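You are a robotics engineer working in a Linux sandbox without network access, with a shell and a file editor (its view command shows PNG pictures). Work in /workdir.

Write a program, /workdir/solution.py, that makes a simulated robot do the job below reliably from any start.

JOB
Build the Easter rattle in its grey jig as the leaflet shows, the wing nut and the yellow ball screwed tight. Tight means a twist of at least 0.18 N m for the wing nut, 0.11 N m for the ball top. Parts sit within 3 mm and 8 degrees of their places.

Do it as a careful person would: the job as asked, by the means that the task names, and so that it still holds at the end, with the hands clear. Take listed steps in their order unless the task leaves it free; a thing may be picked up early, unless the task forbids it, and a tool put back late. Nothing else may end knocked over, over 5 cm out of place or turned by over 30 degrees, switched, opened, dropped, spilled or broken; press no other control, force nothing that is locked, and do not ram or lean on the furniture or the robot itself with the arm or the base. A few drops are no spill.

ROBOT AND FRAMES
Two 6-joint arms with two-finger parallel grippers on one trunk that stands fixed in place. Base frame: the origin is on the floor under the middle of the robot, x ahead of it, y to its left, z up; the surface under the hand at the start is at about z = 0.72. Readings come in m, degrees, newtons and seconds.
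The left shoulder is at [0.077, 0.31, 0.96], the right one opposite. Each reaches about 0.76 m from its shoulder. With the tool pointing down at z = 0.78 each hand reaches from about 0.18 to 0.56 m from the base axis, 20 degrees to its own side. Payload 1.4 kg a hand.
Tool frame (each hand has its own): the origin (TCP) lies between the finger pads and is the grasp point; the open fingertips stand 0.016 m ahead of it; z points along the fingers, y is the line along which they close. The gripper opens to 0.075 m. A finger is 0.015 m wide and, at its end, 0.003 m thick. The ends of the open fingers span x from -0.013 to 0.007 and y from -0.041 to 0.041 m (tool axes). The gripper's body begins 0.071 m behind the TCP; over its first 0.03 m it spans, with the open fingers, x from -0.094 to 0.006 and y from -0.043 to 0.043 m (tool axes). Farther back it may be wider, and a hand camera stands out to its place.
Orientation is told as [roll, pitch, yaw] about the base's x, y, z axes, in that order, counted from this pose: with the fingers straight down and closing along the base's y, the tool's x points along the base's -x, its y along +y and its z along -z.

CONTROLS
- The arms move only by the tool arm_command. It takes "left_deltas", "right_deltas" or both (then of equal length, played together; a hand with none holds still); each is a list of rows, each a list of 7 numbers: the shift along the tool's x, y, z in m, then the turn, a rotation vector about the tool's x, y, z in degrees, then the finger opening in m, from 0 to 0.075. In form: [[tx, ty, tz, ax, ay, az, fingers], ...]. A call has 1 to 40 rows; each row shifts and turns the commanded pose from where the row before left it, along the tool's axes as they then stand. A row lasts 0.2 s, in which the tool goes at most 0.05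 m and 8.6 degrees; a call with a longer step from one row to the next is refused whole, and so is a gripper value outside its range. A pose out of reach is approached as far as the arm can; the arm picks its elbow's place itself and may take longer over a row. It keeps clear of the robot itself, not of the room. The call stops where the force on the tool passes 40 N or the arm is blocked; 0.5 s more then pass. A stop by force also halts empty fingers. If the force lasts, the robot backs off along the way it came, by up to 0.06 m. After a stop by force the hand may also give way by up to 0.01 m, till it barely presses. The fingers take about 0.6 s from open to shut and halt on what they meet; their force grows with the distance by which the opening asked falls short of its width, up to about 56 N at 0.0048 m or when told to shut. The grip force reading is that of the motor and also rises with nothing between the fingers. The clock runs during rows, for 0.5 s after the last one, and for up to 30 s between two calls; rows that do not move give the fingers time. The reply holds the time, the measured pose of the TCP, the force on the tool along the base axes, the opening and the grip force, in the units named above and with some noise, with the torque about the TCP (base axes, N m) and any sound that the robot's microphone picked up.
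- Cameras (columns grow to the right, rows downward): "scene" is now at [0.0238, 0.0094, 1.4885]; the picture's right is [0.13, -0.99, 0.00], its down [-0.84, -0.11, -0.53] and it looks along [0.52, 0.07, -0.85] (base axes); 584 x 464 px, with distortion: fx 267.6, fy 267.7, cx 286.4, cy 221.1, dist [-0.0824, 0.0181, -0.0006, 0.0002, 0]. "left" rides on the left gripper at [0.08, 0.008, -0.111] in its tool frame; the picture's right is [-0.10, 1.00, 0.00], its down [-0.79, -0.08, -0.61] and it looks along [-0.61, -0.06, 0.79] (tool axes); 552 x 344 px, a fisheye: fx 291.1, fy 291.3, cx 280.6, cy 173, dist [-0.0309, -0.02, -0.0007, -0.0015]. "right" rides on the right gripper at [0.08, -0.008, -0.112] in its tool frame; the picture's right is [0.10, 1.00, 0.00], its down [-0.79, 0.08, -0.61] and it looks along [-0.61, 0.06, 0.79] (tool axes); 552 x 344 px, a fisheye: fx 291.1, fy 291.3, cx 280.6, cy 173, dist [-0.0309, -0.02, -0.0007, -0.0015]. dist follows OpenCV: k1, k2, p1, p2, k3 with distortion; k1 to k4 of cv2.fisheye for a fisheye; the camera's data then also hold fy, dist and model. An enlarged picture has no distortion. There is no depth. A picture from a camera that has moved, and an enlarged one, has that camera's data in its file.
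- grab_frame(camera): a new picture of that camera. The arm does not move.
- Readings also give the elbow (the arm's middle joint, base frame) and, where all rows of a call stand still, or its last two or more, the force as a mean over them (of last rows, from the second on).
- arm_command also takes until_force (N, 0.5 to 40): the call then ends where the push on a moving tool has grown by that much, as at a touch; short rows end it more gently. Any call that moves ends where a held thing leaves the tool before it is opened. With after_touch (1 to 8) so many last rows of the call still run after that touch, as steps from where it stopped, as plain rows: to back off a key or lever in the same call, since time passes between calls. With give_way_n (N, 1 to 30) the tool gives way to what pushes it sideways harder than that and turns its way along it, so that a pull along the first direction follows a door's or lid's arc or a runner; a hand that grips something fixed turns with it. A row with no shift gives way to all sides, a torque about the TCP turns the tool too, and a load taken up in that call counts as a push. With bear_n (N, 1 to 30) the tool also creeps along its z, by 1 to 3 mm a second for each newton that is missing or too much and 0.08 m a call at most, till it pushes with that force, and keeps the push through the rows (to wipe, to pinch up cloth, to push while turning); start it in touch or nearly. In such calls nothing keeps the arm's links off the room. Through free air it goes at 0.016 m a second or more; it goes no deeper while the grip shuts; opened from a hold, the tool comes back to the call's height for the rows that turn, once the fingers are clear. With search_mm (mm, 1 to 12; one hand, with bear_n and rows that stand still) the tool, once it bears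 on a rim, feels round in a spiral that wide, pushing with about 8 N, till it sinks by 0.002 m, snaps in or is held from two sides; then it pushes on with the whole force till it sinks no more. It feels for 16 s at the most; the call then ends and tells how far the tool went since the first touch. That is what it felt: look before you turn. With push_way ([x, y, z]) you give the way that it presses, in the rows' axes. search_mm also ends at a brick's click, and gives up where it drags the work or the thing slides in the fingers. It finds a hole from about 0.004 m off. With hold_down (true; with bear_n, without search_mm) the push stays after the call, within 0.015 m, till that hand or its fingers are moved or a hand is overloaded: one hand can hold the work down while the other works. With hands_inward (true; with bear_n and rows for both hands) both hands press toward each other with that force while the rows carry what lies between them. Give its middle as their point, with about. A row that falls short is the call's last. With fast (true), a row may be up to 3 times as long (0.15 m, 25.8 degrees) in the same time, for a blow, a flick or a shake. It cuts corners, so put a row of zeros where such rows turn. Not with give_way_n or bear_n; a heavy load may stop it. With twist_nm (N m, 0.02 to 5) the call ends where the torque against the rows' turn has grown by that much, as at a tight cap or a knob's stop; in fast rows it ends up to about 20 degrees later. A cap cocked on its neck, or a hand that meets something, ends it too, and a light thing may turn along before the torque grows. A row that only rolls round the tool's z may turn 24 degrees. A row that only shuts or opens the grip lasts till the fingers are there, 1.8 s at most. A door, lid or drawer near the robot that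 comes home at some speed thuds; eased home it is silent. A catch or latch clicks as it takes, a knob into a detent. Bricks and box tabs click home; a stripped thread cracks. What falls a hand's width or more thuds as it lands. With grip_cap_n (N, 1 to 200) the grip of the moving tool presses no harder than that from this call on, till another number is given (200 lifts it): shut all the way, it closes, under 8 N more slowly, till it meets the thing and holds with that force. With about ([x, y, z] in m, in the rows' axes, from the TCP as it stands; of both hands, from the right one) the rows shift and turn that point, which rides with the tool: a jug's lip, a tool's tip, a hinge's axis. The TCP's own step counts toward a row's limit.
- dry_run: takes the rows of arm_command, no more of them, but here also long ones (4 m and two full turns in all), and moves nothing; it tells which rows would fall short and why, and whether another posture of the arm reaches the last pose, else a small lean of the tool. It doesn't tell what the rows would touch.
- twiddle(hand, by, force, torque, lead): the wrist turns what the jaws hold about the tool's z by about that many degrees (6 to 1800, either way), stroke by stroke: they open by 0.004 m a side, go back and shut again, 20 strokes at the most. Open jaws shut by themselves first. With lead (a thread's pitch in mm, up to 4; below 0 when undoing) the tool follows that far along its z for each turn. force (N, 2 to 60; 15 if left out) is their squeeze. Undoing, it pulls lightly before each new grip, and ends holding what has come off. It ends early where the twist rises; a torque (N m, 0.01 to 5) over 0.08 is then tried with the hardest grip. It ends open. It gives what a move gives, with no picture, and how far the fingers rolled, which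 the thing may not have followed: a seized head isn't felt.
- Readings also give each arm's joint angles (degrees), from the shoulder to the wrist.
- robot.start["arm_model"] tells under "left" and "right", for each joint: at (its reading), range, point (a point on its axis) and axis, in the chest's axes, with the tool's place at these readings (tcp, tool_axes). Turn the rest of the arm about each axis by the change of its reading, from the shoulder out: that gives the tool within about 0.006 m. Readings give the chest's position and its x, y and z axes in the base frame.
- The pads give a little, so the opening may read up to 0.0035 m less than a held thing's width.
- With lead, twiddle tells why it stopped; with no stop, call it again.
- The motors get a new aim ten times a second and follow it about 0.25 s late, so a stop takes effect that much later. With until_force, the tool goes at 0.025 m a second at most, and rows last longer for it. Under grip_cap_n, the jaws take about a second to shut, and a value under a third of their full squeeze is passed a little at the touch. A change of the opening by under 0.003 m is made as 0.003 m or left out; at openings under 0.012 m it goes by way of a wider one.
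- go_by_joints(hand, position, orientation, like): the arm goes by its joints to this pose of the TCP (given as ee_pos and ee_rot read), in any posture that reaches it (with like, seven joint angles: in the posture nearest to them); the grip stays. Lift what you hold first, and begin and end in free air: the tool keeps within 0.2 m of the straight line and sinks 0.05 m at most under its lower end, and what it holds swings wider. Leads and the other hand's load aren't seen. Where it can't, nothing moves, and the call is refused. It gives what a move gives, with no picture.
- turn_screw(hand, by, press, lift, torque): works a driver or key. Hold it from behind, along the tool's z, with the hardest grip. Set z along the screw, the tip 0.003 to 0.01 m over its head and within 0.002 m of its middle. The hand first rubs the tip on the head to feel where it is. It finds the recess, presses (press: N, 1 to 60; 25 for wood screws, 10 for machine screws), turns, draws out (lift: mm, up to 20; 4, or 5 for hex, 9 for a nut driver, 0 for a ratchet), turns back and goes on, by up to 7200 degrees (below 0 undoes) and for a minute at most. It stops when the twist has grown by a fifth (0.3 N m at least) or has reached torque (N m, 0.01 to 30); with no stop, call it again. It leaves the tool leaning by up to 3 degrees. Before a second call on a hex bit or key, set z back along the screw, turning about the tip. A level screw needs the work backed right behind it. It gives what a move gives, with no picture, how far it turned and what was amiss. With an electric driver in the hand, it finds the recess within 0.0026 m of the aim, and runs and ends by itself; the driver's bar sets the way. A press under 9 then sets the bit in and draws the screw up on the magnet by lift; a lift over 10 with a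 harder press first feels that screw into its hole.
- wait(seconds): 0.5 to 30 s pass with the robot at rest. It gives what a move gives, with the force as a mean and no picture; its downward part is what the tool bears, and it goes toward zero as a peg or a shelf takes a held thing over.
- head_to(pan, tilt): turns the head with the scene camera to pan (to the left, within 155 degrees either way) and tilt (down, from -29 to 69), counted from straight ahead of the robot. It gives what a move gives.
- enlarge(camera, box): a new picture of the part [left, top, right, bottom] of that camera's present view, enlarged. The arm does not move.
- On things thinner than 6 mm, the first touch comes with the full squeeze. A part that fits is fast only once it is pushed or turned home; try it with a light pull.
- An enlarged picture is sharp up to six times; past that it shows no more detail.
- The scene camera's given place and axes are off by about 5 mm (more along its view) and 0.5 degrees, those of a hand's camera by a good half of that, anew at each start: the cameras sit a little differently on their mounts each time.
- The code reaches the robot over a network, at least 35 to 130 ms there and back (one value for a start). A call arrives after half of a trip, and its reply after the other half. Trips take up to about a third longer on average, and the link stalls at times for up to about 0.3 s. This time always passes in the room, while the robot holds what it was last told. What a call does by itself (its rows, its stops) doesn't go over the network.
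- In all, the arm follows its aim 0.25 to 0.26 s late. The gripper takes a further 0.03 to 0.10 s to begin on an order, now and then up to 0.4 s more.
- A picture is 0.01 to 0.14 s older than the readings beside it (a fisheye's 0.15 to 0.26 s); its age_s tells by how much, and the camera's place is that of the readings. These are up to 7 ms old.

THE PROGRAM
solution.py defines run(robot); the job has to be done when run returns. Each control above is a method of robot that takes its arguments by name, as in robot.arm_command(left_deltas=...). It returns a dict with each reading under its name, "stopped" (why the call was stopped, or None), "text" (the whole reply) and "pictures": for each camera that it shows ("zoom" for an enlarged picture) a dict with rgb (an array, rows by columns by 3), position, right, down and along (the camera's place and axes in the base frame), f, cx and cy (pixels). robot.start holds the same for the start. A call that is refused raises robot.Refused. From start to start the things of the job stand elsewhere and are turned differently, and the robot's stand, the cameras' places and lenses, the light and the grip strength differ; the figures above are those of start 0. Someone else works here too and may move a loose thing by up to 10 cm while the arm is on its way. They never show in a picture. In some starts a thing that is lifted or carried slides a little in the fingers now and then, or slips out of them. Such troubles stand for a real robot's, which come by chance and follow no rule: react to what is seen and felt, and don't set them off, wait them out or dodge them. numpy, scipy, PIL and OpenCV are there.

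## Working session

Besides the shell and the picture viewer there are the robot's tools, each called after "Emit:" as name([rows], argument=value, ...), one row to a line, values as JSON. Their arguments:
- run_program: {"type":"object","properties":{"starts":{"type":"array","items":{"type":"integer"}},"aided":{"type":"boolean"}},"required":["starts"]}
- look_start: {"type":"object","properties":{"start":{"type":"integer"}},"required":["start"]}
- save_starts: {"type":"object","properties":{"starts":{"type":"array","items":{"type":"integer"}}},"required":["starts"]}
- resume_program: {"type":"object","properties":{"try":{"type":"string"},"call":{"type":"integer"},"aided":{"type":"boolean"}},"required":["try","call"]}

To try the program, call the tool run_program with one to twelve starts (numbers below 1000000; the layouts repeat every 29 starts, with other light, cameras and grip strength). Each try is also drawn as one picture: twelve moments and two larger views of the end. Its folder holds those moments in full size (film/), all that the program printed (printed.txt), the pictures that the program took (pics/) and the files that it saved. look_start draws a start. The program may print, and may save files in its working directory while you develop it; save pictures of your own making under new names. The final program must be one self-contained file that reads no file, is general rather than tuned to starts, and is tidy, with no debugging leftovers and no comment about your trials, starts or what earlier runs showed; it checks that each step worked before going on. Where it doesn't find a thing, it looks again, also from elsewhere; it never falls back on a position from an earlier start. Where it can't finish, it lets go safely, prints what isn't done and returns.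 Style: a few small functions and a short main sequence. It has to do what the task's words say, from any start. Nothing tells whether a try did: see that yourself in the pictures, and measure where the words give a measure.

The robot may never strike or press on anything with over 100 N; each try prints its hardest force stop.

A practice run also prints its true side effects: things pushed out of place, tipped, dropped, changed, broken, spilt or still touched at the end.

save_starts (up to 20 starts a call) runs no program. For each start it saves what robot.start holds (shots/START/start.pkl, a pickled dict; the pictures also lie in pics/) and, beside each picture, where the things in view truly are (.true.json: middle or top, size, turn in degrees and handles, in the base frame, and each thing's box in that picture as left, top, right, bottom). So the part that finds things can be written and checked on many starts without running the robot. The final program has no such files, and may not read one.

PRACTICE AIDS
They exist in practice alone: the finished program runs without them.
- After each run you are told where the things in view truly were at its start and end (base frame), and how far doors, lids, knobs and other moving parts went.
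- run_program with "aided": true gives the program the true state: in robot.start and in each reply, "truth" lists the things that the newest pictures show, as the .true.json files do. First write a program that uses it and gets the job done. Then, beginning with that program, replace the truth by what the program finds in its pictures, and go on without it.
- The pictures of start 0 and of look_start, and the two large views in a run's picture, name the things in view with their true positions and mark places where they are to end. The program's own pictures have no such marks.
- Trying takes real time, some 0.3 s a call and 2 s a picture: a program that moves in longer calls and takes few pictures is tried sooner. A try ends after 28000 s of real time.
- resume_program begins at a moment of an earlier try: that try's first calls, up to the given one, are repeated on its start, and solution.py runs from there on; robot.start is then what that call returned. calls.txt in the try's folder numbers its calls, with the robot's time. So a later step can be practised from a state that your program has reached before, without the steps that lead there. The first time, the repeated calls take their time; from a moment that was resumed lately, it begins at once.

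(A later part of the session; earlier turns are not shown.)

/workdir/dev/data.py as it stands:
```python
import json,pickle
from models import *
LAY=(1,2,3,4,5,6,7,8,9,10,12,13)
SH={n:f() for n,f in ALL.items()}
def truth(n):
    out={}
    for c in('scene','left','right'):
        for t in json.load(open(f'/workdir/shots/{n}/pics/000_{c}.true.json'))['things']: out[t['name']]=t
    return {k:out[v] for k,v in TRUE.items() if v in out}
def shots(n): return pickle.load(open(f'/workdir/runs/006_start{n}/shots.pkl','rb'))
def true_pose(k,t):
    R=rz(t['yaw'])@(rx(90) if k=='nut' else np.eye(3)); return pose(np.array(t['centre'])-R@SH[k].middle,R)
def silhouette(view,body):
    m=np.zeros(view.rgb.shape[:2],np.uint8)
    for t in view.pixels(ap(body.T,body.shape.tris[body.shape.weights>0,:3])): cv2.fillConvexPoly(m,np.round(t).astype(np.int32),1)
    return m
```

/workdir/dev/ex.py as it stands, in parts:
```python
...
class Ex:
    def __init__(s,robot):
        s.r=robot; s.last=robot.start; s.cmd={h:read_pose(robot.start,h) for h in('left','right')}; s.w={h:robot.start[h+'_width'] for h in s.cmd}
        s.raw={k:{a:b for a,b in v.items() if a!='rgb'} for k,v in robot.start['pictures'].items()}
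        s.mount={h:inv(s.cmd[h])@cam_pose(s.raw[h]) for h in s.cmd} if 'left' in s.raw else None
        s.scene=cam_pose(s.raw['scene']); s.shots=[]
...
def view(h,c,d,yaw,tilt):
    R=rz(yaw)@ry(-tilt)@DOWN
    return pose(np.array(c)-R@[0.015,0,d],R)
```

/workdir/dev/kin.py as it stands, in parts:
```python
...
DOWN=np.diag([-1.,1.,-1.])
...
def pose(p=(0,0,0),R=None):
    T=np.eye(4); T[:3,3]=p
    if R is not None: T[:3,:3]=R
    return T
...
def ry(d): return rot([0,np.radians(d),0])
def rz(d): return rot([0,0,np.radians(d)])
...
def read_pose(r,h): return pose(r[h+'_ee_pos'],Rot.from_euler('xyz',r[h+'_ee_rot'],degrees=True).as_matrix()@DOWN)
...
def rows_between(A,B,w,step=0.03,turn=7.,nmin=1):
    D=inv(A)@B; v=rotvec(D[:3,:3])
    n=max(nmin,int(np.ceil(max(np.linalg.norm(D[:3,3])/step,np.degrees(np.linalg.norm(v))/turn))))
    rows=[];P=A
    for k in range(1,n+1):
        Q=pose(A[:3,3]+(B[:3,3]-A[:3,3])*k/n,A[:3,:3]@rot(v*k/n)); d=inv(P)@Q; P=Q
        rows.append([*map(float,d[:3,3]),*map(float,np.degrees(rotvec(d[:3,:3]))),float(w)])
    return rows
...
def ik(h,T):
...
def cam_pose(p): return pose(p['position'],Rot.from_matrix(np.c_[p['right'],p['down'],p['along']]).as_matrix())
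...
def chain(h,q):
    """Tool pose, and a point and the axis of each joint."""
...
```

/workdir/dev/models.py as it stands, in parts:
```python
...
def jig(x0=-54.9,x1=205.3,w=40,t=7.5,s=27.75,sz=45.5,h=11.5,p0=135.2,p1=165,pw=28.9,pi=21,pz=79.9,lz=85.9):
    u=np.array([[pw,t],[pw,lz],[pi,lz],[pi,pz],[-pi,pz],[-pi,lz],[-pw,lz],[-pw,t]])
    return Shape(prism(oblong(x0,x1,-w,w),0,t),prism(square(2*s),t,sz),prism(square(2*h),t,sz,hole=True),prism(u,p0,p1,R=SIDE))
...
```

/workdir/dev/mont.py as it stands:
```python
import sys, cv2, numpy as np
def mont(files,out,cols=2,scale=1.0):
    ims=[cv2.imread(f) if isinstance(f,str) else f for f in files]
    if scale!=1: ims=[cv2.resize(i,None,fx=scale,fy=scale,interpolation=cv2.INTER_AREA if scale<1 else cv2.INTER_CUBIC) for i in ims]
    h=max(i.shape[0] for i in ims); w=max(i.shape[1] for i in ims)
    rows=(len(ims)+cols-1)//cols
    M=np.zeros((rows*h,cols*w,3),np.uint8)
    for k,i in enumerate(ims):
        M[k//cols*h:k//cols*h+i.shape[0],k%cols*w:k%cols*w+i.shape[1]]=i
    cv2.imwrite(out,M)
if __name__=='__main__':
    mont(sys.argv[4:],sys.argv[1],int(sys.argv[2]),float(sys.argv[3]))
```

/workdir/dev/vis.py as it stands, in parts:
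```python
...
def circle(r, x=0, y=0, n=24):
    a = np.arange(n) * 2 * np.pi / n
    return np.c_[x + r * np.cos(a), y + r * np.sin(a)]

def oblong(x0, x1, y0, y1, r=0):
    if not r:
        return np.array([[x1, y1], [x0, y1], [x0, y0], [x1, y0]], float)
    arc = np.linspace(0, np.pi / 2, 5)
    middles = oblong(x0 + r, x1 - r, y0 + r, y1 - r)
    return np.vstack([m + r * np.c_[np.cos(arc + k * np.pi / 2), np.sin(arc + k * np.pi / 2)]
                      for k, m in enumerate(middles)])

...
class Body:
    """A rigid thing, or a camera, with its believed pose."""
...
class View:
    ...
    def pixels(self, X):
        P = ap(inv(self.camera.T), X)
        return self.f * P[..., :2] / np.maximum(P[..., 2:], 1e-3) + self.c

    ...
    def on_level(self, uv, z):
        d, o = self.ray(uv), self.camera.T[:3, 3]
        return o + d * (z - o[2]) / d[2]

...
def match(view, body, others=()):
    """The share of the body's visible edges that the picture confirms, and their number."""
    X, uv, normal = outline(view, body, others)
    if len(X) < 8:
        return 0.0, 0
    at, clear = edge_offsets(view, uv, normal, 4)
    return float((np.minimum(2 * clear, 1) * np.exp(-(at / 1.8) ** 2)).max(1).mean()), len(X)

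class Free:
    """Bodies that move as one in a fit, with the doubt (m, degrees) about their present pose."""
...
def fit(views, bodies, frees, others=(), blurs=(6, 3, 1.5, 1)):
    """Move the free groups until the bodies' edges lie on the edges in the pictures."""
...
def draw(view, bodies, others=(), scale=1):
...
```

```bash
cd /workdir/dev; cat >> data.py <<'E'
def mosaic(pics):
    f=np.mean([p['f'] for p in pics])
    lo=np.min([-np.array([p['cx'],p['cy']])/p['f'] for p in pics],0)*f
    hi=np.max([(np.array(p['rgb'].shape[1::-1])-[p['cx'],p['cy']])/p['f'] for p in pics],0)*f
    size=tuple((hi-lo).astype(int)); rgb=np.zeros((size[1],size[0],3),np.uint8)
    for p in pics:
        k=f/p['f']; M=np.array([[k,0,-lo[0]-k*p['cx']],[0,k,-lo[1]-k*p['cy']]])
        cv2.warpAffine(p['rgb'],M,size,rgb,cv2.INTER_CUBIC,cv2.BORDER_TRANSPARENT)
    return dict(pics[0],rgb=rgb,f=f,cx=-lo[0],cy=-lo[1])
E
python - <<'E'
from data import *
from mont import mont
mont([mosaic(shots(n)[1:4])['rgb'][...,::-1] for n in(8,12)],'/tmp/a.png',1,1)
E
```

```text
(no output)
```

View /tmp/a.png

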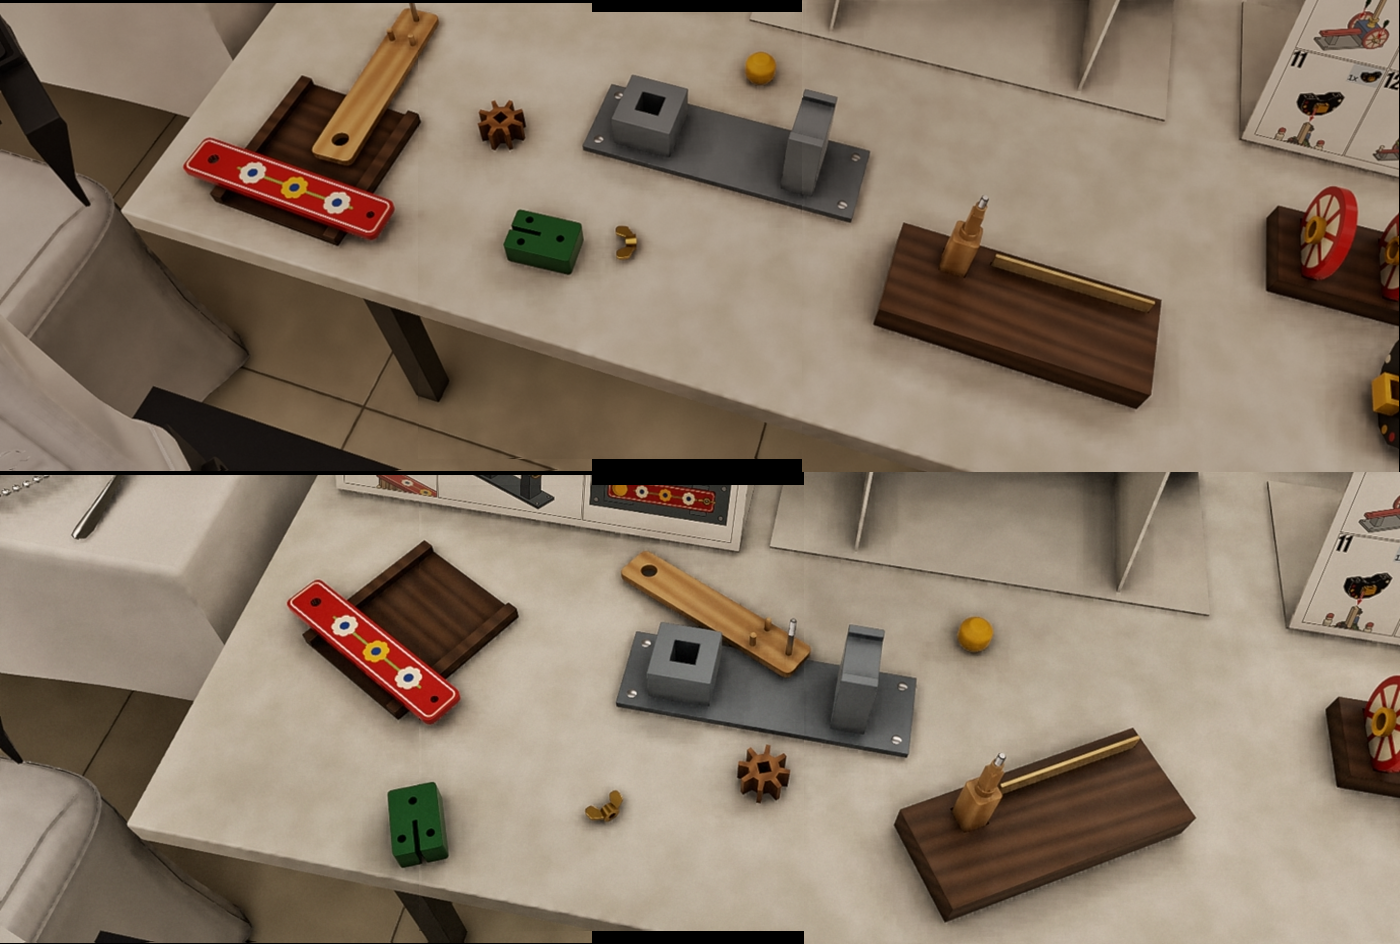

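```bash
cd /workdir/dev; cat > det.py <<'E'
from models import *
TABLE=0.72
COLOURS=dict(jig=((170,270),(.05,.45),(.2,.95)),handle=((25,37),(.42,.8),(.25,1)),plain=((28,42),(.33,.68),(.55,1.3)),painted=((-15,12),(.6,1),(.4,1.4)),
 cog=((12,32),(.5,1),(.08,.95)),block=((95,155),(.3,1),(.08,.8)),reed=((29,46),(.3,.8),(.35,1.2)),ball=((36,54),(.65,1),(.55,1.4)),
 nut=((32,50),(.45,1),(.2,1.1)),rack=((14,30),(.3,.8),(.12,.65)),rest=((14,30),(.35,1),(.08,.5)))
def hsv_of(view,white):
    hsv=cv2.cvtColor(cv2.GaussianBlur(view.rgb,(0,0),0.8)/np.float32(white),cv2.COLOR_RGB2HSV)
    hsv[...,0]=(hsv[...,0]+60)%360-60
    return hsv
def colour_mask(view,name):
    lo,hi=np.array(COLOURS[name],float).T
    return cv2.inRange(view.hsv,lo,hi)/np.float32(255)
def silhouette(view,body,k=1):
    """The body's silhouette in the picture shrunk k times, and where its corner lies."""
    t=(view.pixels(ap(body.T,body.shape.tris[body.shape.weights>0,:3]))+0.5)/k-0.5
    corner=np.floor(t.min((0,1))).astype(int)-4
    t=np.round((t-corner)*16).astype(np.int32)
    m=np.zeros(t.max((0,1))[::-1]//16+6,np.uint8)
    for tri in t: cv2.fillConvexPoly(m,tri,1,8,4)
    return m,corner
def lying(shape,R,xy,z=TABLE):
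    """The pose of a thing turned by R that rests at height z with its middle over xy."""
    return pose(np.r_[xy[:2]-R[:2]@shape.middle,z-(shape.edges[:,0]@R[2]).min()],R)
def search(view,name,shape,turns,free,z=TABLE,others=(),tries=6,spots=4,doubt=([.01,.01,1e-4],[.05,.05,10])):
    size=np.linalg.norm(shape.hi-shape.lo); k=2 if size<.1 else 4
    mask=colour_mask(view,name)
    small=cv2.resize(mask*free,None,fx=1/k,fy=1/k,interpolation=cv2.INTER_AREA)
    px=view.f/0.9/k
    dense=cv2.GaussianBlur(small,(0,0),size*px/6); peak=dense.max()
    found=[]; pad=int(size*px*1.5); padded=np.pad(small,pad)
    for _ in range(spots):
        v,u=np.unravel_index(dense.argmax(),dense.shape)
        if dense[v,u]<=0.1*peak: break
        cv2.circle(dense,(int(u),int(v)),int(size*px*.7),0,-1)
        xy=view.on_level(np.array([u,v])*k,z+shape.middle[2]); r=int(size*px/3)
        for R in turns:
            body=Body(shape,lying(shape,R,xy,z),name)
            m,c=silhouette(view,body,k); ring=cv2.dilate(m,np.ones((7,7)))-m
            c=c+pad-r; win=padded[max(c[1],0):c[1]+m.shape[0]+2*r,max(c[0],0):c[0]+m.shape[1]+2*r]
            s=cv2.matchTemplate(win,np.float32(m/m.sum()-0.7*ring/ring.sum()),cv2.TM_CCORR)
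            b,a=np.unravel_index(s.argmax(),s.shape)
            mid=ap(body.T,shape.middle)
            body.T[:3,3]+=view.on_level(view.pixels(mid)+k*np.array([a-r,b-r]),mid[2])-mid
            found.append((s.max(),body))
    out=[]
    for s,body in sorted(found,key=lambda f:-f[0])[:tries]:
        fit([view],[body],[Free([body],*doubt)],others,(3,2,1.5,1,1))
        e=match(view,body,others)[0]
        out.append((s*e**2,s,e,body))
    return sorted(out,key=lambda f:-f[0])
E
cat > t7.py <<'E'
from data import *
from det import *
from mont import mont
import time
np.set_printoptions(precision=3,suppress=True,linewidth=200)
ims=[];res={}
def area(view,T,x0,x1,y0,y1):
    m=np.zeros(view.rgb.shape[:2],np.uint8); cv2.fillConvexPoly(m,np.int32(view.pixels(ap(T,np.c_[oblong(x0,x1,y0,y1),np.zeros(4)]))),1); return m
yaws=lambda step,n=360,R=np.eye(3):[rz(a)@R for a in np.arange(0,n,step)]
for n in LAY:
    S=shots(n); pic=mosaic(S[1:4]); v=View(pic,Body(None,cam_pose(pic))); tr=truth(n); t0=time.time()
    pan=S[0]['read']['head pan, tilt'][0]
    free=area(v,pose([0,0,TABLE],rz(pan)),.35,.7,-.35,.35)
    v.hsv=hsv_of(v,np.median(v.rgb[free>0],0))
    out=search(v,'jig',SH['jig'],[rz(pan-90+a) for a in range(-40,41,5)],free,spots=2); jig=out[0][3]
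    print(n,'pan',pan,'jig',jig.T[:3,3],rpy(jig.T@pose(R=DOWN)),np.array([o[:3] for o in out[:2]]).ravel())
    free=area(v,jig.T,-.42,.58,-.26,.27); B={'jig':jig}
    for k,turns,z in(('painted',yaws(6),.734),('block',yaws(15),TABLE),('ball',yaws(360),TABLE),('rack',yaws(6,180),TABLE),('rest',yaws(8,180),TABLE),('plain',yaws(6),.727),('cog',yaws(11.25,90),TABLE),('nut',yaws(15,R=rx(90)),TABLE)):
        t1=time.time()
        out=search(v,k,SH[k],turns,free,z,list(B.values()),**(dict(doubt=([.01,.01,.005],[8,8,10])) if k=='plain' else {})); b=B[k]=out[0][3]
        m,c=silhouette(v,b); m=cv2.dilate(m,np.ones((5,5))); M=np.float32([[1,0,c[0]],[0,1,c[1]]]); free=free*(1-cv2.warpAffine(m,M,tuple(v.size)))
        if k in tr:
            T=true_pose(k,tr[k]); e=(ap(b.T,b.shape.middle)-tr[k]['centre'])*1000; yaw=(np.degrees(np.arctan2(b.T[1,0],b.T[0,0]))-tr[k]['yaw']+180)%360-180
            print('   ',k,e.round(),round(yaw),np.array(out[0][:3]),f'{time.time()-t1:.1f}s',(round(np.degrees(np.arccos(b.T[2,2]))),tr[k]['tilt']) if k=='plain' else '')
    res[n]={k:b.T for k,b in B.items()}
    ims.append(draw(v,list(B.values())))
pickle.dump(res,open('/tmp/found.pkl','wb'))
mont(ims[:6],'/tmp/a.png',2,0.6); mont(ims[6:],'/tmp/b.png',2,0.6)
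E
python t7.py
```

```text
1 pan 17.6 jig [0.516 0.227 0.72 ] [  0.007   0.052 -89.777] [0.513 0.87  0.768 0.511 0.867 0.768]
    painted [ 0. 10.  0.] 1 [0.331 0.576 0.758] 0.2s 
    block [ 1. 10. -0.] 0 [0.659 0.859 0.876] 0.1s 
    ball [ 2.  5. -0.] 18 [0.283 0.668 0.65 ] 0.0s 
    rest [-1. 10.  0.] -179 [0.253 0.58  0.661] 0.1s 
    plain [-2.  9.  4.] 0 [0.36  0.536 0.819] 0.3s (23, 23)
    cog [-0.  8.  0.] 0 [0.328 0.759 0.657] 0.1s 
    nut [1. 7. 0.] -1 [0.271 0.676 0.634] 0.1s 
2 pan -3.4 jig [0.52  0.082 0.72 ] [  0.022   0.039 -89.395] [0.523 0.85  0.784 0.506 0.823 0.784]
    painted [ 4. 10. -0.] 1 [0.316 0.522 0.779] 0.2s 
    block [ 7.  9. -1.] 0 [0.686 0.815 0.918] 0.1s 
    ball [ 6. 14. -0.] -1 [0.431 0.78  0.743] 0.0s 
    rack [ 9. 11. -0.] -179 [0.587 0.803 0.855] 0.2s 
    rest [ 3. 10.  0.] -179 [0.162 0.474 0.585] 0.1s 
    plain [ 6. 14. -4.] 1 [0.329 0.484 0.825] 0.3s (5, 5)
    cog [ 5.  9. -0.] 1 [0.297 0.749 0.629] 0.1s 
    nut [3. 9. 0.] 0 [0.287 0.712 0.635] 0.1s 
3 pan 2.4 jig [0.579 0.166 0.72 ] [  0.016   0.019 -90.614] [0.59  0.87  0.823 0.579 0.855 0.823]
    painted [18. -2. -0.] -1 [0.31  0.536 0.761] 0.2s 
    block [11. -3. -1.] -1 [0.579 0.808 0.847] 0.1s 
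    ball [13. -3. -0.] -53 [0.481 0.8   0.776] 0.0s 
    rack [10. -2. -0.] 179 [0.688 0.783 0.938] 0.2s 
    plain [ 95.  -6. -10.] -5 [0.132 0.483 0.523] 0.2s (23, 20)
    cog [12. -3. -0.] -90 [0.39  0.723 0.734] 0.1s 
    nut [15. -3.  0.] 0 [0.275 0.693 0.631] 0.1s 
4 pan 10.3 jig [0.517 0.117 0.72 ] [  0.021  -0.009 -90.238] [0.505 0.845 0.773 0.48  0.803 0.773]
    painted [ 3. -4. -0.] -1 [0.289 0.534 0.735] 0.2s 
    block [ 1. -4. -1.] -1 [0.424 0.777 0.738] 0.1s 
    ball [ 3. -3. -0.] 148 [0.45  0.788 0.755] 0.0s 
    rack [ 1. -1. -0.] 180 [0.56  0.765 0.856] 0.1s 
    rest [ 3. -5. -0.] 179 [0.069 0.295 0.485] 0.1s 
    plain [ 55. -95.  -7.] -88 [0.006 0.235 0.158] 0.3s (6, 0)
    cog [ 1. -4. -0.] -90 [0.114 0.314 0.602] 0.1s 
    nut [ 3. -3.  0.] 0 [0.306 0.707 0.658] 0.1s 
5 pan 10.4 jig [0.522 0.23  0.72 ] [  0.037   0.015 -90.097] [0.48  0.882 0.738 0.444 0.815 0.738]
    painted [ 7. 10. -0.] 0 [0.351 0.556 0.795] 0.2s 
    block [ 7.  9. -1.] 0 [0.649 0.839 0.88 ] 0.1s 
    ball [ 7. 10. -0.] 133 [0.387 0.794 0.698] 0.0s 
    rack [ 7. 12. -0.] 180 [0.518 0.757 0.827] 0.2s 
    rest [ 7.  9. -0.] -180 [0.148 0.353 0.648] 0.1s 
    plain [ 14.  15. -10.] -179 [0.14  0.349 0.632] 0.2s (5, 6)
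    cog [ 7. 11. -0.] -45 [0.276 0.709 0.624] 0.1s 
    nut [8. 9. 0.] 1 [0.306 0.688 0.667] 0.1s 
6 pan 13.8 jig [0.514 0.125 0.72 ] [  0.028   0.017 -90.098] [0.531 0.827 0.801 0.513 0.799 0.801]
    painted [-1.  4. -0.] 0 [0.376 0.592 0.797] 0.2s 
    block [-1.  4. -1.] 0 [0.731 0.858 0.923] 0.1s 
    ball [-0.  4. -0.] -170 [0.409 0.82  0.707] 0.0s 
    rack [-2.  5. -0.] -180 [0.598 0.799 0.865] 0.1s 
    rest [-1.  4. -0.] -180 [0.262 0.552 0.69 ] 0.1s 
    plain [-1.  4. -0.] 0 [0.436 0.726 0.775] 0.2s (2, 3)
    cog [-2.  4. -0.] 0 [0.348 0.745 0.683] 0.1s 
    nut [-2.  6.  0.] 1 [0.272 0.749 0.603] 0.1s 
7 pan 12.8 jig [0.513 0.128 0.72 ] [  0.043   0.014 -89.86 ] [0.562 0.855 0.811 0.56  0.852 0.811]
    painted [-3.  8. -0.] 0 [0.309 0.54  0.756] 0.2s 
    block [-3.  8. -1.] 0 [0.631 0.824 0.875] 0.1s 
    ball [-1.  8. -0.] -67 [0.425 0.762 0.747] 0.0s 
    rack [-2.  8. -0.] 180 [0.601 0.702 0.926] 0.2s 
    rest [-4.  8. -0.] -179 [0.172 0.511 0.581] 0.1s 
    plain [31. 24. -5.] 180 [0.131 0.553 0.487] 0.2s (4, 7)
    cog [-3.  7. -0.] 0 [0.271 0.759 0.598] 0.1s 
    nut [-3.  7.  0.] 0 [0.259 0.722 0.598] 0.1s 
8 pan 17.7 jig [0.562 0.226 0.72 ] [  0.005   0.015 -90.594] [0.424 0.812 0.722 0.42  0.805 0.723]
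    painted [ 2.  7. -0.] -1 [0.28  0.535 0.723] 0.2s 
    block [-1.  6. -1.] 0 [0.632 0.818 0.879] 0.1s 
    ball [-5.  5. -0.] 130 [0.355 0.741 0.693] 0.0s 
    rack [-4.  8. -0.] 180 [0.452 0.777 0.762] 0.1s 
    rest [ 0.  5. -0.] 179 [0.202 0.427 0.687] 0.1s 
    plain [73.  5.  4.] -10 [0.115 0.442 0.509] 0.2s (11, 2)
    cog [-1.  5. -0.] 90 [0.244 0.718 0.583] 0.1s 
    nut [-2.  6.  0.] 0 [0.325 0.692 0.685] 0.1s 
9 pan 3.1 jig [0.512 0.08  0.72 ] [  0.022   0.009 -89.813] [0.405 0.837 0.696 0.404 0.834 0.696]
    painted [-4.  8. -0.] 0 [0.324 0.573 0.752] 0.3s 
    block [-2.  9. -1.] 0 [0.678 0.824 0.907] 0.1s 
    ball [-4.  8. -0.] 33 [0.412 0.776 0.729] 0.0s 
    rack [ 0. 15. -0.] -180 [0.451 0.792 0.754] 0.2s 
    rest [-4.  8. -0.] -180 [0.086 0.32  0.518] 0.1s 
    plain [ 1. 12. -8.] 1 [0.245 0.321 0.874] 0.3s (0, 0)
    cog [-2.  7. -0.] 1 [0.333 0.751 0.666] 0.1s 
    nut [-3. 11.  0.] 0 [0.263 0.46  0.756] 0.1s 
10 pan -6.7 jig [0.522 0.064 0.72 ] [  0.039   0.016 -90.27 ] [0.596 0.892 0.817 0.564 0.845 0.817]
    painted [ 9. -5. -0.] 0 [0.286 0.538 0.729] 0.3s 
    block [ 6. -6. -1.] 0 [0.649 0.827 0.885] 0.1s 
    ball [ 6. -6. -0.] 134 [0.445 0.792 0.749] 0.0s 
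    rack [ 6. -8.  0.] 179 [0.66  0.805 0.905] 0.1s 
    rest [ 8. -5. -0.] -180 [0.131 0.418 0.56 ] 0.1s 
    plain [20. 28. -3.] -176 [0.065 0.281 0.482] 0.3s (22, 23)
    cog [ 7. -5. -0.] 90 [0.294 0.758 0.623] 0.1s 
    nut [ 9. -6.  0.] 0 [0.193 0.686 0.531] 0.1s 
12 pan 12.0 jig [0.507 0.122 0.72 ] [  0.017  -0.011 -89.602] [0.369 0.801 0.679 0.361 0.784 0.679]
    painted [-10.  -0.  -0.] 0 [0.279 0.518 0.734] 0.2s 
    block [-8. -2. -1.] 0 [0.551 0.805 0.827] 0.1s 
    ball [-7.  4. -0.] 85 [0.37  0.754 0.7  ] 0.0s 
    rack [-5.  3. -0.] -180 [0.508 0.786 0.804] 0.2s 
    plain [-7.  2. -2.] 0 [0.386 0.664 0.762] 0.1s (6, 5)
    cog [-7.  2. -0.] 0 [0.293 0.739 0.629] 0.1s 
    nut [-8. -0.  0.] 1 [0.271 0.77  0.593] 0.1s 
13 pan -33.4 jig [ 0.587 -0.216  0.72 ] [   0.01    -0.045 -135.535] [0.504 0.848 0.771 0.499 0.84  0.771]
    painted [-2. -9. -0.] 0 [0.246 0.532 0.68 ] 0.2s 
    block [-5. -6. -1.] -1 [0.689 0.844 0.904] 0.1s 
    ball [-2. -5. -0.] -86 [0.425 0.791 0.733] 0.0s 
    rack [-5. -4. -0.] 180 [0.593 0.805 0.858] 0.1s 
    plain [  1. -11. -11.] 0 [0.224 0.541 0.643] 0.3s (10, 9)
    cog [-3. -7. -0.] 180 [0.28  0.739 0.616] 0.1s 
    nut [-197.  -79.    0.] 20 [0.053 0.31  0.411] 0.1s 
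```

```bash
cd /workdir
cat > solution.py <<'E'
import sys
sys.path.insert(0,'/workdir/dev')
from ex import *
def run(robot):
    e=Ex(robot); log=[]
    h='left'
    T0=pose([0.50,0.15,0.90],rz(-60)@ry(-25)@DOWN); print(ik(h,T0))
    def go(T,tag,n=1):
        rows=rows_between(e.cmd[h],T,0.075,nmin=n); r=robot.arm_command(left_deltas=rows); e.cmd[h]=T
        log.append((tag,T,{k:v for k,v in r.items() if k!='pictures'})); return r
    def wait(s):
        r=robot.wait(seconds=s); log.append(('wait',e.cmd[h],{k:v for k,v in r.items() if k!='pictures'}))
    r=go(T0,'go'); print(r['text']); print(repr(r['left_ee_pos']),repr(r['left_ee_rot']),repr(r['left_joint angles'])); wait(0.5); wait(2); wait(5)
    p=robot.enlarge(camera='left',box=[200,100,300,200])['pictures']['zoom']; print({k:v for k,v in p.items() if k!='rgb'})
    for ax in range(3):
        for s in [1]*8+[-1]*12+[1]*4:
            d=np.zeros(3); d[ax]=s*0.0006; go(pose(d)@e.cmd[h],f'ax{ax}')
    q=ik(h,e.cmd[h])
    for s in [1]*8+[-1]*12+[1]*6:
        q=q+s*np.array([.1,.1,.1,.3,.3,.3]); go(chain(h,q)[0],'joint')
    wait(0.5); wait(2); wait(5)
    for s in [1,-1,1,-1]:
        q=q+s*3; go(chain(h,q)[0],'big',4); wait(0.5)
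    pickle.dump(log,open('log.pkl','wb'))
E
```

```text
(no output)
```

Emit:
run_program(starts=[0])

```text
start 0: the program ran to its end; ended at 113 s after 114 calls; force stops 0; side effects: none; picture: runs/007_start0/film.png
truly, at the start (base frame, m): rattle handle middle [0.563, -0.235, 0.789], turned -117.0 degrees; plain cheek middle [0.488, 0.42, 0.751], turned -146.0 degrees; cog wheel middle [0.453, 0.203, 0.732], turned -121.0 degrees; slotted end block middle [0.401, 0.065, 0.733], turned -40.0 degrees; wooden reed middle [0.528, -0.324, 0.753], turned -117.0 degrees; painted cheek middle [0.343, 0.388, 0.738], turned -89.0 degrees; wing nut middle [0.573, 0.175, 0.727], turned -139.0 degrees; ball top middle [0.323, 0.212, 0.734], turned 169.0 degrees; cheek rest middle [0.388, 0.389, 0.727], turned -89.0 degrees; rattle parts block middle [0.518, -0.279, 0.735], turned -117.0 degrees
truly, at the end (base frame, m): rattle handle middle [0.563, -0.235, 0.789], turned -117.0 degrees; plain cheek middle [0.488, 0.42, 0.751], turned -146.0 degrees; cog wheel middle [0.453, 0.203, 0.732], turned -121.0 degrees; slotted end block middle [0.401, 0.065, 0.733], turned -40.0 degrees; wooden reed middle [0.528, -0.324, 0.753], turned -117.0 degrees; painted cheek middle [0.343, 0.388, 0.738], turned -89.0 degrees; ball top middle [0.323, 0.212, 0.734], turned 169.0 degrees; cheek rest middle [0.388, 0.389, 0.727], turned -89.0 degrees; rattle leaflet middle [0.806, 0.321, 0.853], turned -90.0 degrees; rattle parts block middle [0.518, -0.279, 0.735], turned -117.0 degrees; candelabrum leaflet middle [0.781, -0.14, 0.853], turned 90.0 degrees
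[ 16.2316  34.4868  77.9752  48.9276  73.0017 -40.9632]
time_s: 3.2
left_ee_pos: [0.4994, 0.1514, 0.8996]
left_ee_rot: [0.0, -24.9, -59.5]
left_ft_force: [-10.5, 2.5, -0.5]
left_wrist_torque: [0.05, -0.08, 0.11]
left_width: 0.075
left_grip_force: 0.0
left_joint angles: [16.1, 34.3, 0.0, 78.4, 48.7, 73.2, -40.6]
left_elbow: [0.2219, 0.2531, 1.1779]
right_ee_pos: [0.3008, -0.1436, 0.9979]
right_ee_rot: [0.1, 0.3, 0.0]
right_ft_force: [1.3, 1.2, 0.1]
right_wrist_torque: [0.01, 0.01, 0.02]
right_width: 0.075
right_grip_force: 0.1
right_joint angles: [28.7, 11.9, 0.0, 87.4, 80.9, 89.8, 28.7]
right_elbow: [0.125, -0.2642, 1.218]
left joints allow a turn about the tool's z of: [70.0, -160.0]
chest position: [0.0, -0.0002, 0.96]
chest axes: [[1.0, 0.0, 0.0], [0.0, 1.0, 0.0], [0.0, 0.0, 1.0]]
head pan, tilt: [7.7, 58.3]
[0.4994, 0.1514, 0.8996] [0.0, -24.9, -59.5] [16.1, 34.3, 0.0, 78.4, 48.7, 73.2, -40.6]
{'position': array([0.4455, 0.2589, 0.9671]), 'right': array([0.9039, 0.4257, 0.0407]), 'down': array([ 0.1631, -0.431 ,  0.8875]), 'along': array([ 0.3954, -0.7956, -0.4591]), 'f': 1532.3, 'cx': 447.3, 'cy': 405.1, 'age_s': 0.237}
```

```bash
cd /workdir/dev; python - <<'E'
import pickle
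from kin import *
np.set_printoptions(precision=2,suppress=True,linewidth=200,floatmode='fixed')
log=pickle.load(open('../runs/007_start0/log.pkl','rb')); T0=log[0][1]
for i,(tag,T,r) in enumerate(log):
    M=read_pose(r,'left')
    if tag in('ax1',) and i%2: continue
    print(tag,((T-T0)[:3,3]*1000).round(1),((M-T0)[:3,3]*1000).round(1),ik('left',T)-ik('left',M),np.array(r['left_ft_force']).round().astype(int))
E
```

```text
go [0.00 0.00 0.00] [-0.60  1.40 -0.40] [ 0.10  0.22 -0.43  0.25 -0.19 -0.37] [-10   2   0]
wait [0.00 0.00 0.00] [-0.90  0.00 -0.40] [-0.02  0.18 -0.38  0.22 -0.03 -0.30] [-2  0 -1]
wait [0.00 0.00 0.00] [-0.90  0.00 -0.40] [-0.02  0.18 -0.38  0.22 -0.03 -0.30] [-2  1  0]
wait [0.00 0.00 0.00] [-0.90  0.00 -0.40] [-0.02  0.18 -0.38  0.22 -0.03 -0.30] [-3  1  0]
ax0 [0.60 0.00 0.00] [0.00 0.00 0.00] [-0.01  0.24 -0.41  0.31 -0.00 -0.23] [-3  0 -1]
ax0 [1.20 0.00 0.00] [0.70 0.40 0.40] [ 0.03  0.31 -0.43  0.29 -0.03 -0.12] [-3  0  0]
ax0 [1.80 0.00 0.00] [1.90 0.50 0.70] [ 0.06  0.32 -0.41  0.40 -0.03 -0.13] [-7  2 -1]
ax0 [2.40 0.00 0.00] [ 1.20 -0.30  0.90] [-0.09  0.59 -0.79  0.56 -0.08 -0.27] [-2  0  0]
ax0 [3.00 0.00 0.00] [ 1.90 -0.30  1.20] [-0.08  0.58 -0.71  0.48 -0.08 -0.27] [-3  1  0]
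ax0 [3.60 0.00 0.00] [ 2.50 -1.80  1.20] [-0.26  0.47 -0.55  0.44 -0.10 -0.35] [-8  3 -3]
ax0 [4.20 0.00 0.00] [ 3.30 -0.40  1.80] [-0.09  0.55 -0.53  0.33 -0.08 -0.27] [-2 -1  0]
ax0 [4.80 0.00 0.00] [ 4.10 -0.40  1.10] [-0.11  0.41 -0.44  0.31 -0.15 -0.27] [-2  0 -1]
ax0 [4.20 0.00 0.00] [ 4.10 -0.40  1.20] [-0.09  0.27 -0.20  0.20 -0.14 -0.25] [-2  1  0]
ax0 [3.60 0.00 0.00] [ 4.00 -0.60  1.20] [-0.07  0.21 -0.12  0.25 -0.07 -0.25] [-1  0  0]
ax0 [3.00 0.00 0.00] [ 4.00 -0.60  1.20] [-0.04  0.07  0.11  0.16 -0.07 -0.23] [-1  0  0]
ax0 [2.40 0.00 0.00] [ 2.60 -0.20 -0.30] [-0.03 -0.03 -0.02  0.12 -0.07 -0.23] [ 3 -1  1]
ax0 [1.80 0.00 0.00] [ 1.70 -1.50 -0.50] [-0.19 -0.20  0.23 -0.09 -0.08 -0.25] [10 -1  1]
ax0 [1.20 0.00 0.00] [ 1.40 -0.40 -1.50] [-0.05 -0.37  0.29 -0.14 -0.06 -0.16] [ 3 -1  0]
ax0 [0.60 0.00 0.00] [ 0.60 -0.90 -2.40] [-0.12 -0.40  0.13  0.03 -0.05 -0.13] [ 2 -1  0]
ax0 [0.00 0.00 0.00] [-0.30  0.10 -2.20] [ 0.02 -0.18 -0.19  0.21  0.03 -0.12] [ 9 -2  1]
ax0 [-0.60  0.00  0.00] [-0.50 -0.30 -2.60] [-0.04 -0.38  0.05  0.10 -0.06 -0.15] [ 2  0 -1]
ax0 [-1.20  0.00  0.00] [-0.40  0.00 -2.40] [ 0.02 -0.51  0.32 -0.05 -0.04 -0.09] [2 0 0]
ax0 [-1.80  0.00  0.00] [-1.50 -0.20 -2.30] [-0.02 -0.41  0.17  0.01 -0.05 -0.13] [3 0 1]
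ax0 [-2.40  0.00  0.00] [-2.50  0.20 -1.70] [ 0.01 -0.27  0.08 -0.06 -0.04 -0.10] [ 6 -1  0]
ax0 [-1.80  0.00  0.00] [-2.60  0.10 -1.90] [-0.02 -0.12 -0.20  0.09 -0.05 -0.14] [ 2 -2  0]
ax0 [-1.20  0.00  0.00] [-2.50  0.10 -1.80] [-0.04 -0.00 -0.36  0.14 -0.06 -0.16] [-1  0  0]
ax0 [-0.60  0.00  0.00] [-2.40  0.10 -1.70] [-0.06  0.12 -0.53  0.20 -0.06 -0.17] [ 0  0 -1]
ax0 [0.00 0.00 0.00] [-1.10  0.20 -0.40] [-0.05  0.20 -0.39  0.16 -0.11 -0.12] [-1  1  0]
ax1 [0.00 0.60 0.00] [-0.70  1.10 -0.30] [ 0.03  0.21 -0.41  0.25 -0.06 -0.17] [-2  0 -2]
ax1 [0.00 1.80 0.00] [-0.80  0.60 -0.40] [-0.19  0.14 -0.32  0.30 -0.12 -0.38] [-1  0 -1]
ax1 [0.00 3.00 0.00] [-0.70  1.70 -0.70] [-0.22  0.01 -0.17  0.17 -0.17 -0.29] [ 4 -2  0]
ax1 [0.00 4.20 0.00] [-0.70  2.40 -0.90] [-0.28 -0.02 -0.16  0.22 -0.19 -0.36] [-1  0  1]
ax1 [0.00 4.20 0.00] [-0.60  2.70 -0.90] [-0.24 -0.03 -0.15  0.20 -0.17 -0.31] [0 0 0]
ax1 [0.00 3.00 0.00] [-0.50  2.50 -0.80] [-0.11  0.01 -0.18  0.16 -0.13 -0.19] [-2  1  0]
ax1 [0.00 1.80 0.00] [-0.50  1.90 -0.70] [-0.06  0.10 -0.30  0.21 -0.16 -0.06] [-2  0  0]
ax1 [0.00 0.60 0.00] [-0.50  1.20 -0.30] [ 0.00  0.14 -0.28  0.13 -0.14  0.01] [-1  0  0]
ax1 [ 0.00 -0.60  0.00] [-0.60  0.60  0.20] [ 0.11  0.27 -0.38  0.12 -0.01  0.18] [-2  0  0]
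ax1 [ 0.00 -1.80  0.00] [-0.60 -0.30  0.30] [ 0.14  0.29 -0.39  0.10  0.00  0.22] [-1  1  0]
ax1 [ 0.00 -1.80  0.00] [ 0.70 -1.10  1.00] [ 0.12  0.17 -0.09  0.15  0.05  0.13] [-2  1  0]
ax1 [ 0.00 -0.60  0.00] [ 0.80 -0.60  1.00] [0.03 0.11 0.01 0.14 0.02 0.04] [-1  0  0]
ax2 [0.00 0.00 0.60] [0.90 0.50 2.10] [ 0.07  0.08  0.19 -0.07 -0.06  0.00] [ 6 -2  0]
ax2 [0.00 0.00 1.20] [0.70 0.10 1.80] [ 0.01  0.07 -0.01  0.15 -0.08 -0.05] [-1  1  0]
ax2 [0.00 0.00 1.80] [0.70 0.10 1.80] [ 0.01  0.05 -0.11  0.28 -0.08 -0.05] [0 0 0]
ax2 [0.00 0.00 2.40] [ 0.30 -0.50  2.10] [-0.05  0.03 -0.14  0.28 -0.03 -0.09] [-1  0  0]
ax2 [0.00 0.00 3.00] [ 0.30 -0.50  2.00] [-0.05  0.01 -0.27  0.42 -0.03 -0.09] [-1  1  0]
ax2 [0.00 0.00 3.60] [1.00 0.50 3.10] [ 0.09 -0.07 -0.04  0.25 -0.01 -0.05] [ 5 -2  1]
ax2 [0.00 0.00 4.20] [ 0.40 -0.40  2.70] [-0.04 -0.03 -0.33  0.51 -0.02 -0.08] [-1  0  0]
ax2 [0.00 0.00 4.80] [-0.60 -0.60  2.70] [-0.12 -0.03 -0.41  0.40 -0.10 -0.10] [0 0 0]
ax2 [0.00 0.00 4.20] [-0.30 -0.50  2.60] [-0.07 -0.15 -0.10  0.13 -0.01 -0.03] [-7  3 -2]
ax2 [0.00 0.00 3.60] [-0.30 -0.30  2.80] [-0.08 -0.03 -0.13  0.13 -0.12 -0.15] [ 0  1 -1]
ax2 [0.00 0.00 3.00] [ 0.30 -0.60  3.00] [-0.06 -0.10  0.16 -0.04 -0.02 -0.06] [0 1 1]
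ax2 [0.00 0.00 2.40] [ 0.50 -0.30  2.70] [-0.05 -0.05  0.15 -0.01 -0.09 -0.07] [1 0 1]
ax2 [0.00 0.00 1.80] [ 0.50 -0.30  2.70] [-0.05 -0.03  0.25 -0.14 -0.09 -0.07] [0 0 1]
ax2 [0.00 0.00 1.20] [ 0.50 -0.30  2.70] [-0.05 -0.01  0.36 -0.26 -0.09 -0.07] [0 0 0]
ax2 [0.00 0.00 0.60] [0.40 0.10 1.90] [ 0.03  0.10  0.12 -0.08 -0.00 -0.02] [1 0 0]
ax2 [0.00 0.00 0.00] [ 0.80 -1.00  1.70] [-0.12  0.02  0.31 -0.09 -0.13 -0.18] [-1  0  0]
ax2 [ 0.00  0.00 -0.60] [1.30 0.60 1.50] [ 0.12  0.10  0.27 -0.08 -0.02 -0.07] [0 1 2]
ax2 [ 0.00  0.00 -1.20] [ 0.90 -0.40  1.10] [-0.02  0.13  0.27 -0.10 -0.03 -0.10] [ 1 -1  0]
ax2 [ 0.00  0.00 -1.80] [ 0.90 -0.40  1.00] [-0.02  0.15  0.36 -0.20 -0.03 -0.10] [ 0 -1  0]
ax2 [ 0.00  0.00 -2.40] [-0.10 -0.20 -0.90] [-0.03  0.21 -0.01 -0.04 -0.02 -0.07] [3 0 1]
ax2 [ 0.00  0.00 -1.80] [-0.10 -0.10 -1.10] [-0.02  0.18 -0.15  0.13 -0.02 -0.06] [ 1 -1  1]
ax2 [ 0.00  0.00 -1.20] [-0.10 -0.10 -1.00] [-0.02  0.16 -0.24  0.23 -0.02 -0.06] [2 0 0]
ax2 [ 0.00  0.00 -0.60] [-0.10  0.60 -1.00] [ 0.07  0.20 -0.43  0.39 -0.02 -0.08] [ 5 -2 -1]
ax2 [0.00 0.00 0.00] [-0.30  0.20 -1.30] [-0.02  0.12 -0.50  0.48 -0.11 -0.14] [0 1 1]
joint [-2.00  0.50 -1.60] [-1.60  0.20 -0.90] [-0.02 -0.02  0.18 -0.14  0.06  0.24] [-2  0  0]
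joint [-3.90  0.90 -3.20] [-2.80  0.90 -1.40] [ 0.09  0.07  0.25 -0.11  0.25  0.46] [0 0 0]
joint [-5.90  1.40 -4.80] [-4.50  1.50 -3.20] [0.10 0.16 0.04 0.21 0.14 0.11] [-2  0  0]
joint [-7.90  1.90 -6.30] [-7.40  1.50 -5.50] [ 0.00  0.28 -0.31  0.43  0.11  0.00] [1 0 0]
joint [-9.80  2.40 -7.90] [-8.60  2.00 -5.90] [0.10 0.20 0.06 0.14 0.35 0.33] [ 4 -2  1]
joint [-11.80   2.90  -9.40] [-11.70   2.90  -9.20] [ 0.09  0.16 -0.26  0.25  0.28  0.24] [-7  3 -1]
joint [-13.80   3.40 -10.90] [-12.80   3.00  -9.40] [ 0.09  0.30 -0.23  0.44  0.31  0.03] [-1  1  1]
joint [-15.80   4.00 -12.30] [-14.50   3.90 -10.10] [ 0.06  0.44 -0.28  0.46  0.12  0.29] [1 0 0]
joint [-13.80   3.40 -10.90] [-13.40   5.10 -11.10] [ 0.15  0.15 -0.30  0.28 -0.19 -0.03] [-9  2 -2]
joint [-11.80   2.90  -9.40] [-11.30   3.60 -10.10] [ 0.02  0.07 -0.29  0.38 -0.19  0.09] [-2  0  0]
joint [-9.80  2.40 -7.90] [-9.50  3.40 -9.20] [ 0.04 -0.08 -0.17  0.23 -0.25 -0.09] [-6  0 -1]
joint [-7.90  1.90 -6.30] [-8.70  2.20 -8.20] [-0.08 -0.12 -0.17  0.02 -0.21  0.09] [0 0 0]
joint [-5.90  1.40 -4.80] [-6.10  0.30 -5.70] [-0.26 -0.09 -0.03  0.10 -0.30  0.08] [ 9 -3  1]
joint [-3.90  0.90 -3.20] [-4.80  1.00 -5.90] [-0.23 -0.30 -0.02 -0.07 -0.60 -0.23] [1 0 0]
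joint [-2.00  0.50 -1.60] [-3.50  0.80 -4.60] [-0.08 -0.43  0.13 -0.41 -0.19 -0.07] [-1  0 -1]
joint [-0.00 -0.00  0.00] [-1.30 -0.30 -3.00] [-0.08 -0.24 -0.23  0.05  0.00  0.05] [-1  1 -2]
joint [ 1.90 -0.50  1.60] [ 1.50 -1.40 -0.90] [-0.24 -0.25 -0.12  0.22 -0.38 -0.34] [-3  1 -1]
joint [ 3.90 -0.90  3.30] [ 2.20 -1.70  0.40] [-0.27 -0.30 -0.07 -0.15 -0.37 -0.18] [-1  0 -1]
joint [ 5.80 -1.40  5.00] [ 5.20 -2.30  2.60] [-0.26 -0.18 -0.20  0.23 -0.38 -0.19] [ 2 -1  2]
joint [ 7.80 -1.80  6.70] [ 6.50 -1.90  2.90] [-0.17 -0.37 -0.14 -0.04 -0.32  0.08] [-4  1 -2]
joint [ 5.80 -1.40  5.00] [ 5.80 -2.50  3.10] [-0.17 -0.27  0.02  0.12 -0.11 -0.04] [1 0 0]
joint [ 3.90 -0.90  3.30] [ 3.80 -1.90  3.20] [-0.18 -0.19  0.31 -0.24 -0.19 -0.12] [-6  1 -2]
joint [ 1.90 -0.50  1.60] [ 2.10 -1.00  1.20] [-0.09 -0.24  0.32 -0.27 -0.03  0.25] [ 1 -1  0]
joint [-0.00 -0.00  0.00] [ 0.60 -0.80 -0.10] [-0.09 -0.17  0.25 -0.07 -0.01  0.19] [ 4 -1  1]
joint [-2.00  0.50 -1.60] [-1.80  0.60 -3.50] [ 0.02 -0.01 -0.43  0.52  0.00  0.07] [ 1 -1 -1]
joint [-3.90  0.90 -3.20] [-3.50  0.60 -3.70] [ 0.01  0.06 -0.24  0.39  0.12  0.02] [1 0 0]
wait [-3.90  0.90 -3.20] [-3.50  0.60 -3.80] [ 0.01  0.05 -0.26  0.41  0.12  0.02] [1 0 0]
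wait [-3.90  0.90 -3.20] [-3.50  0.60 -3.80] [ 0.01  0.05 -0.26  0.41  0.12  0.02] [0 1 0]
wait [-3.90  0.90 -3.20] [-3.50  0.60 -3.80] [ 0.01  0.05 -0.26  0.41  0.12  0.02] [1 0 0]
big [-41.90  -3.80 -41.30] [-38.90  -3.60 -39.00] [0.18 0.20 0.18 0.29 0.14 0.36] [0 0 2]
wait [-41.90  -3.80 -41.30] [-38.90  -3.60 -38.90] [0.18 0.21 0.20 0.27 0.14 0.36] [0 0 1]
big [-3.90  0.90 -3.20] [-5.60  0.20 -6.10] [-0.16 -0.39  0.06 -0.29 -0.04 -0.01] [ 4 -1  0]
wait [-3.90  0.90 -3.20] [-5.10  0.70 -6.10] [-0.11 -0.39  0.06 -0.20 -0.13 -0.08] [ 1 -2  0]
big [-41.90  -3.80 -41.30] [-39.90  -3.10 -38.10] [ 0.21  0.25  0.33 -0.17  0.16  0.34] [0 1 1]
wait [-41.90  -3.80 -41.30] [-40.00  -3.40 -37.90] [ 0.19  0.33  0.23 -0.07  0.22  0.32] [-1  1  1]
big [-3.90  0.90 -3.20] [-5.30  0.20 -6.10] [-0.11 -0.51  0.26 -0.37 -0.02 -0.42] [-6  2 -2]
wait [-3.90  0.90 -3.20] [-5.20  0.40 -5.90] [-0.08 -0.53  0.34 -0.47  0.02 -0.29] [0 0 0]
```

```bash
cd /workdir; cat > solution.py <<'E'
import sys
sys.path.insert(0,'/workdir/dev')
from ex import *
def run(robot):
    e=Ex(robot); log=[]
    h='left'
    T0=pose([0.50,0.15,0.90],rz(-60)@ry(-25)@DOWN)
    def go(T,tag,n=1,still=0,**k):
        rows=rows_between(e.cmd[h],T,0.075,nmin=n)+[[0,0,0,0,0,0,.075]]*still; r=robot.arm_command(left_deltas=rows,**k); e.cmd[h]=T
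        log.append((tag,T,{k:v for k,v in r.items() if k!='pictures'})); return r
    def wait(s):
        r=robot.wait(seconds=s); log.append(('wait',e.cmd[h],{k:v for k,v in r.items() if k!='pictures'}))
    r=go(T0,'go'); wait(1)
    for i in range(8): go(T0,'zero')
    for i in range(4): go(T0,'zero5',5)
    for i in range(6): go(pose([1e-5,0,0])@e.cmd[h],'tiny')
    for i in range(6): go(pose([6e-4,0,0])@e.cmd[h],'step'); wait(0.5)
    for i in range(8): go(pose([6e-4,0,0])@e.cmd[h],'still',1,3)
    for i in range(8): go(pose([6e-4,0,0])@e.cmd[h],'five',5)
    for i in range(8): go(pose([6e-4,0,0])@e.cmd[h],'until',1,until_force=30)
    for i in range(8): go(pose([0,0,-2e-3])@e.cmd[h],'down',1,3)
    pickle.dump(log,open('log.pkl','wb'))
E
cat > dev/showlog.py <<'E'
import pickle,sys
from kin import *
np.set_printoptions(precision=2,suppress=True,linewidth=200,floatmode='fixed')
log=pickle.load(open(sys.argv[1],'rb')); T0=log[0][1]
f=lambda v,k:' '.join(f'{x:.{k}f}' for x in v)
for i,(tag,T,r) in enumerate(log):
    M=read_pose(r,'left')
    print(tag,r['time_s'],'|',f((T-T0)[:3,3]*1000,1),'|',f((M-T0)[:3,3]*1000,1),'|',f((ik('left',T)-ik('left',M))*100,0),'|',f(r['left_ft_force'],0))
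E
```

```text
(no output)
```

Emit:
run_program(starts=[0])

```text
start 0: the program ran to its end; ended at 76 s after 64 calls; force stops 0; side effects: none; picture: runs/008_start0/film.png
truly, at the start (base frame, m): rattle handle middle [0.563, -0.235, 0.789], turned -117.0 degrees; plain cheek middle [0.488, 0.42, 0.751], turned -146.0 degrees; cog wheel middle [0.453, 0.203, 0.732], turned -121.0 degrees; slotted end block middle [0.401, 0.065, 0.733], turned -40.0 degrees; wooden reed middle [0.528, -0.324, 0.753], turned -117.0 degrees; painted cheek middle [0.343, 0.388, 0.738], turned -89.0 degrees; wing nut middle [0.573, 0.175, 0.727], turned -139.0 degrees; ball top middle [0.323, 0.212, 0.734], turned 169.0 degrees; cheek rest middle [0.388, 0.389, 0.727], turned -89.0 degrees; rattle parts block middle [0.518, -0.279, 0.735], turned -117.0 degrees
truly, at the end (base frame, m): rattle handle middle [0.563, -0.235, 0.789], turned -117.0 degrees; plain cheek middle [0.488, 0.42, 0.751], turned -146.0 degrees; cog wheel middle [0.453, 0.203, 0.732], turned -121.0 degrees; slotted end block middle [0.401, 0.065, 0.733], turned -40.0 degrees; wooden reed middle [0.528, -0.324, 0.753], turned -117.0 degrees; painted cheek middle [0.343, 0.388, 0.738], turned -89.0 degrees; wing nut middle [0.573, 0.175, 0.727], turned -139.0 degrees; ball top middle [0.323, 0.212, 0.734], turned 169.0 degrees; cheek rest middle [0.388, 0.389, 0.727], turned -89.0 degrees; rattle leaflet middle [0.806, 0.321, 0.853], turned -90.0 degrees; rattle parts block middle [0.518, -0.279, 0.735], turned -117.0 degrees; candelabrum leaflet middle [0.781, -0.14, 0.853], turned 90.0 degrees
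```

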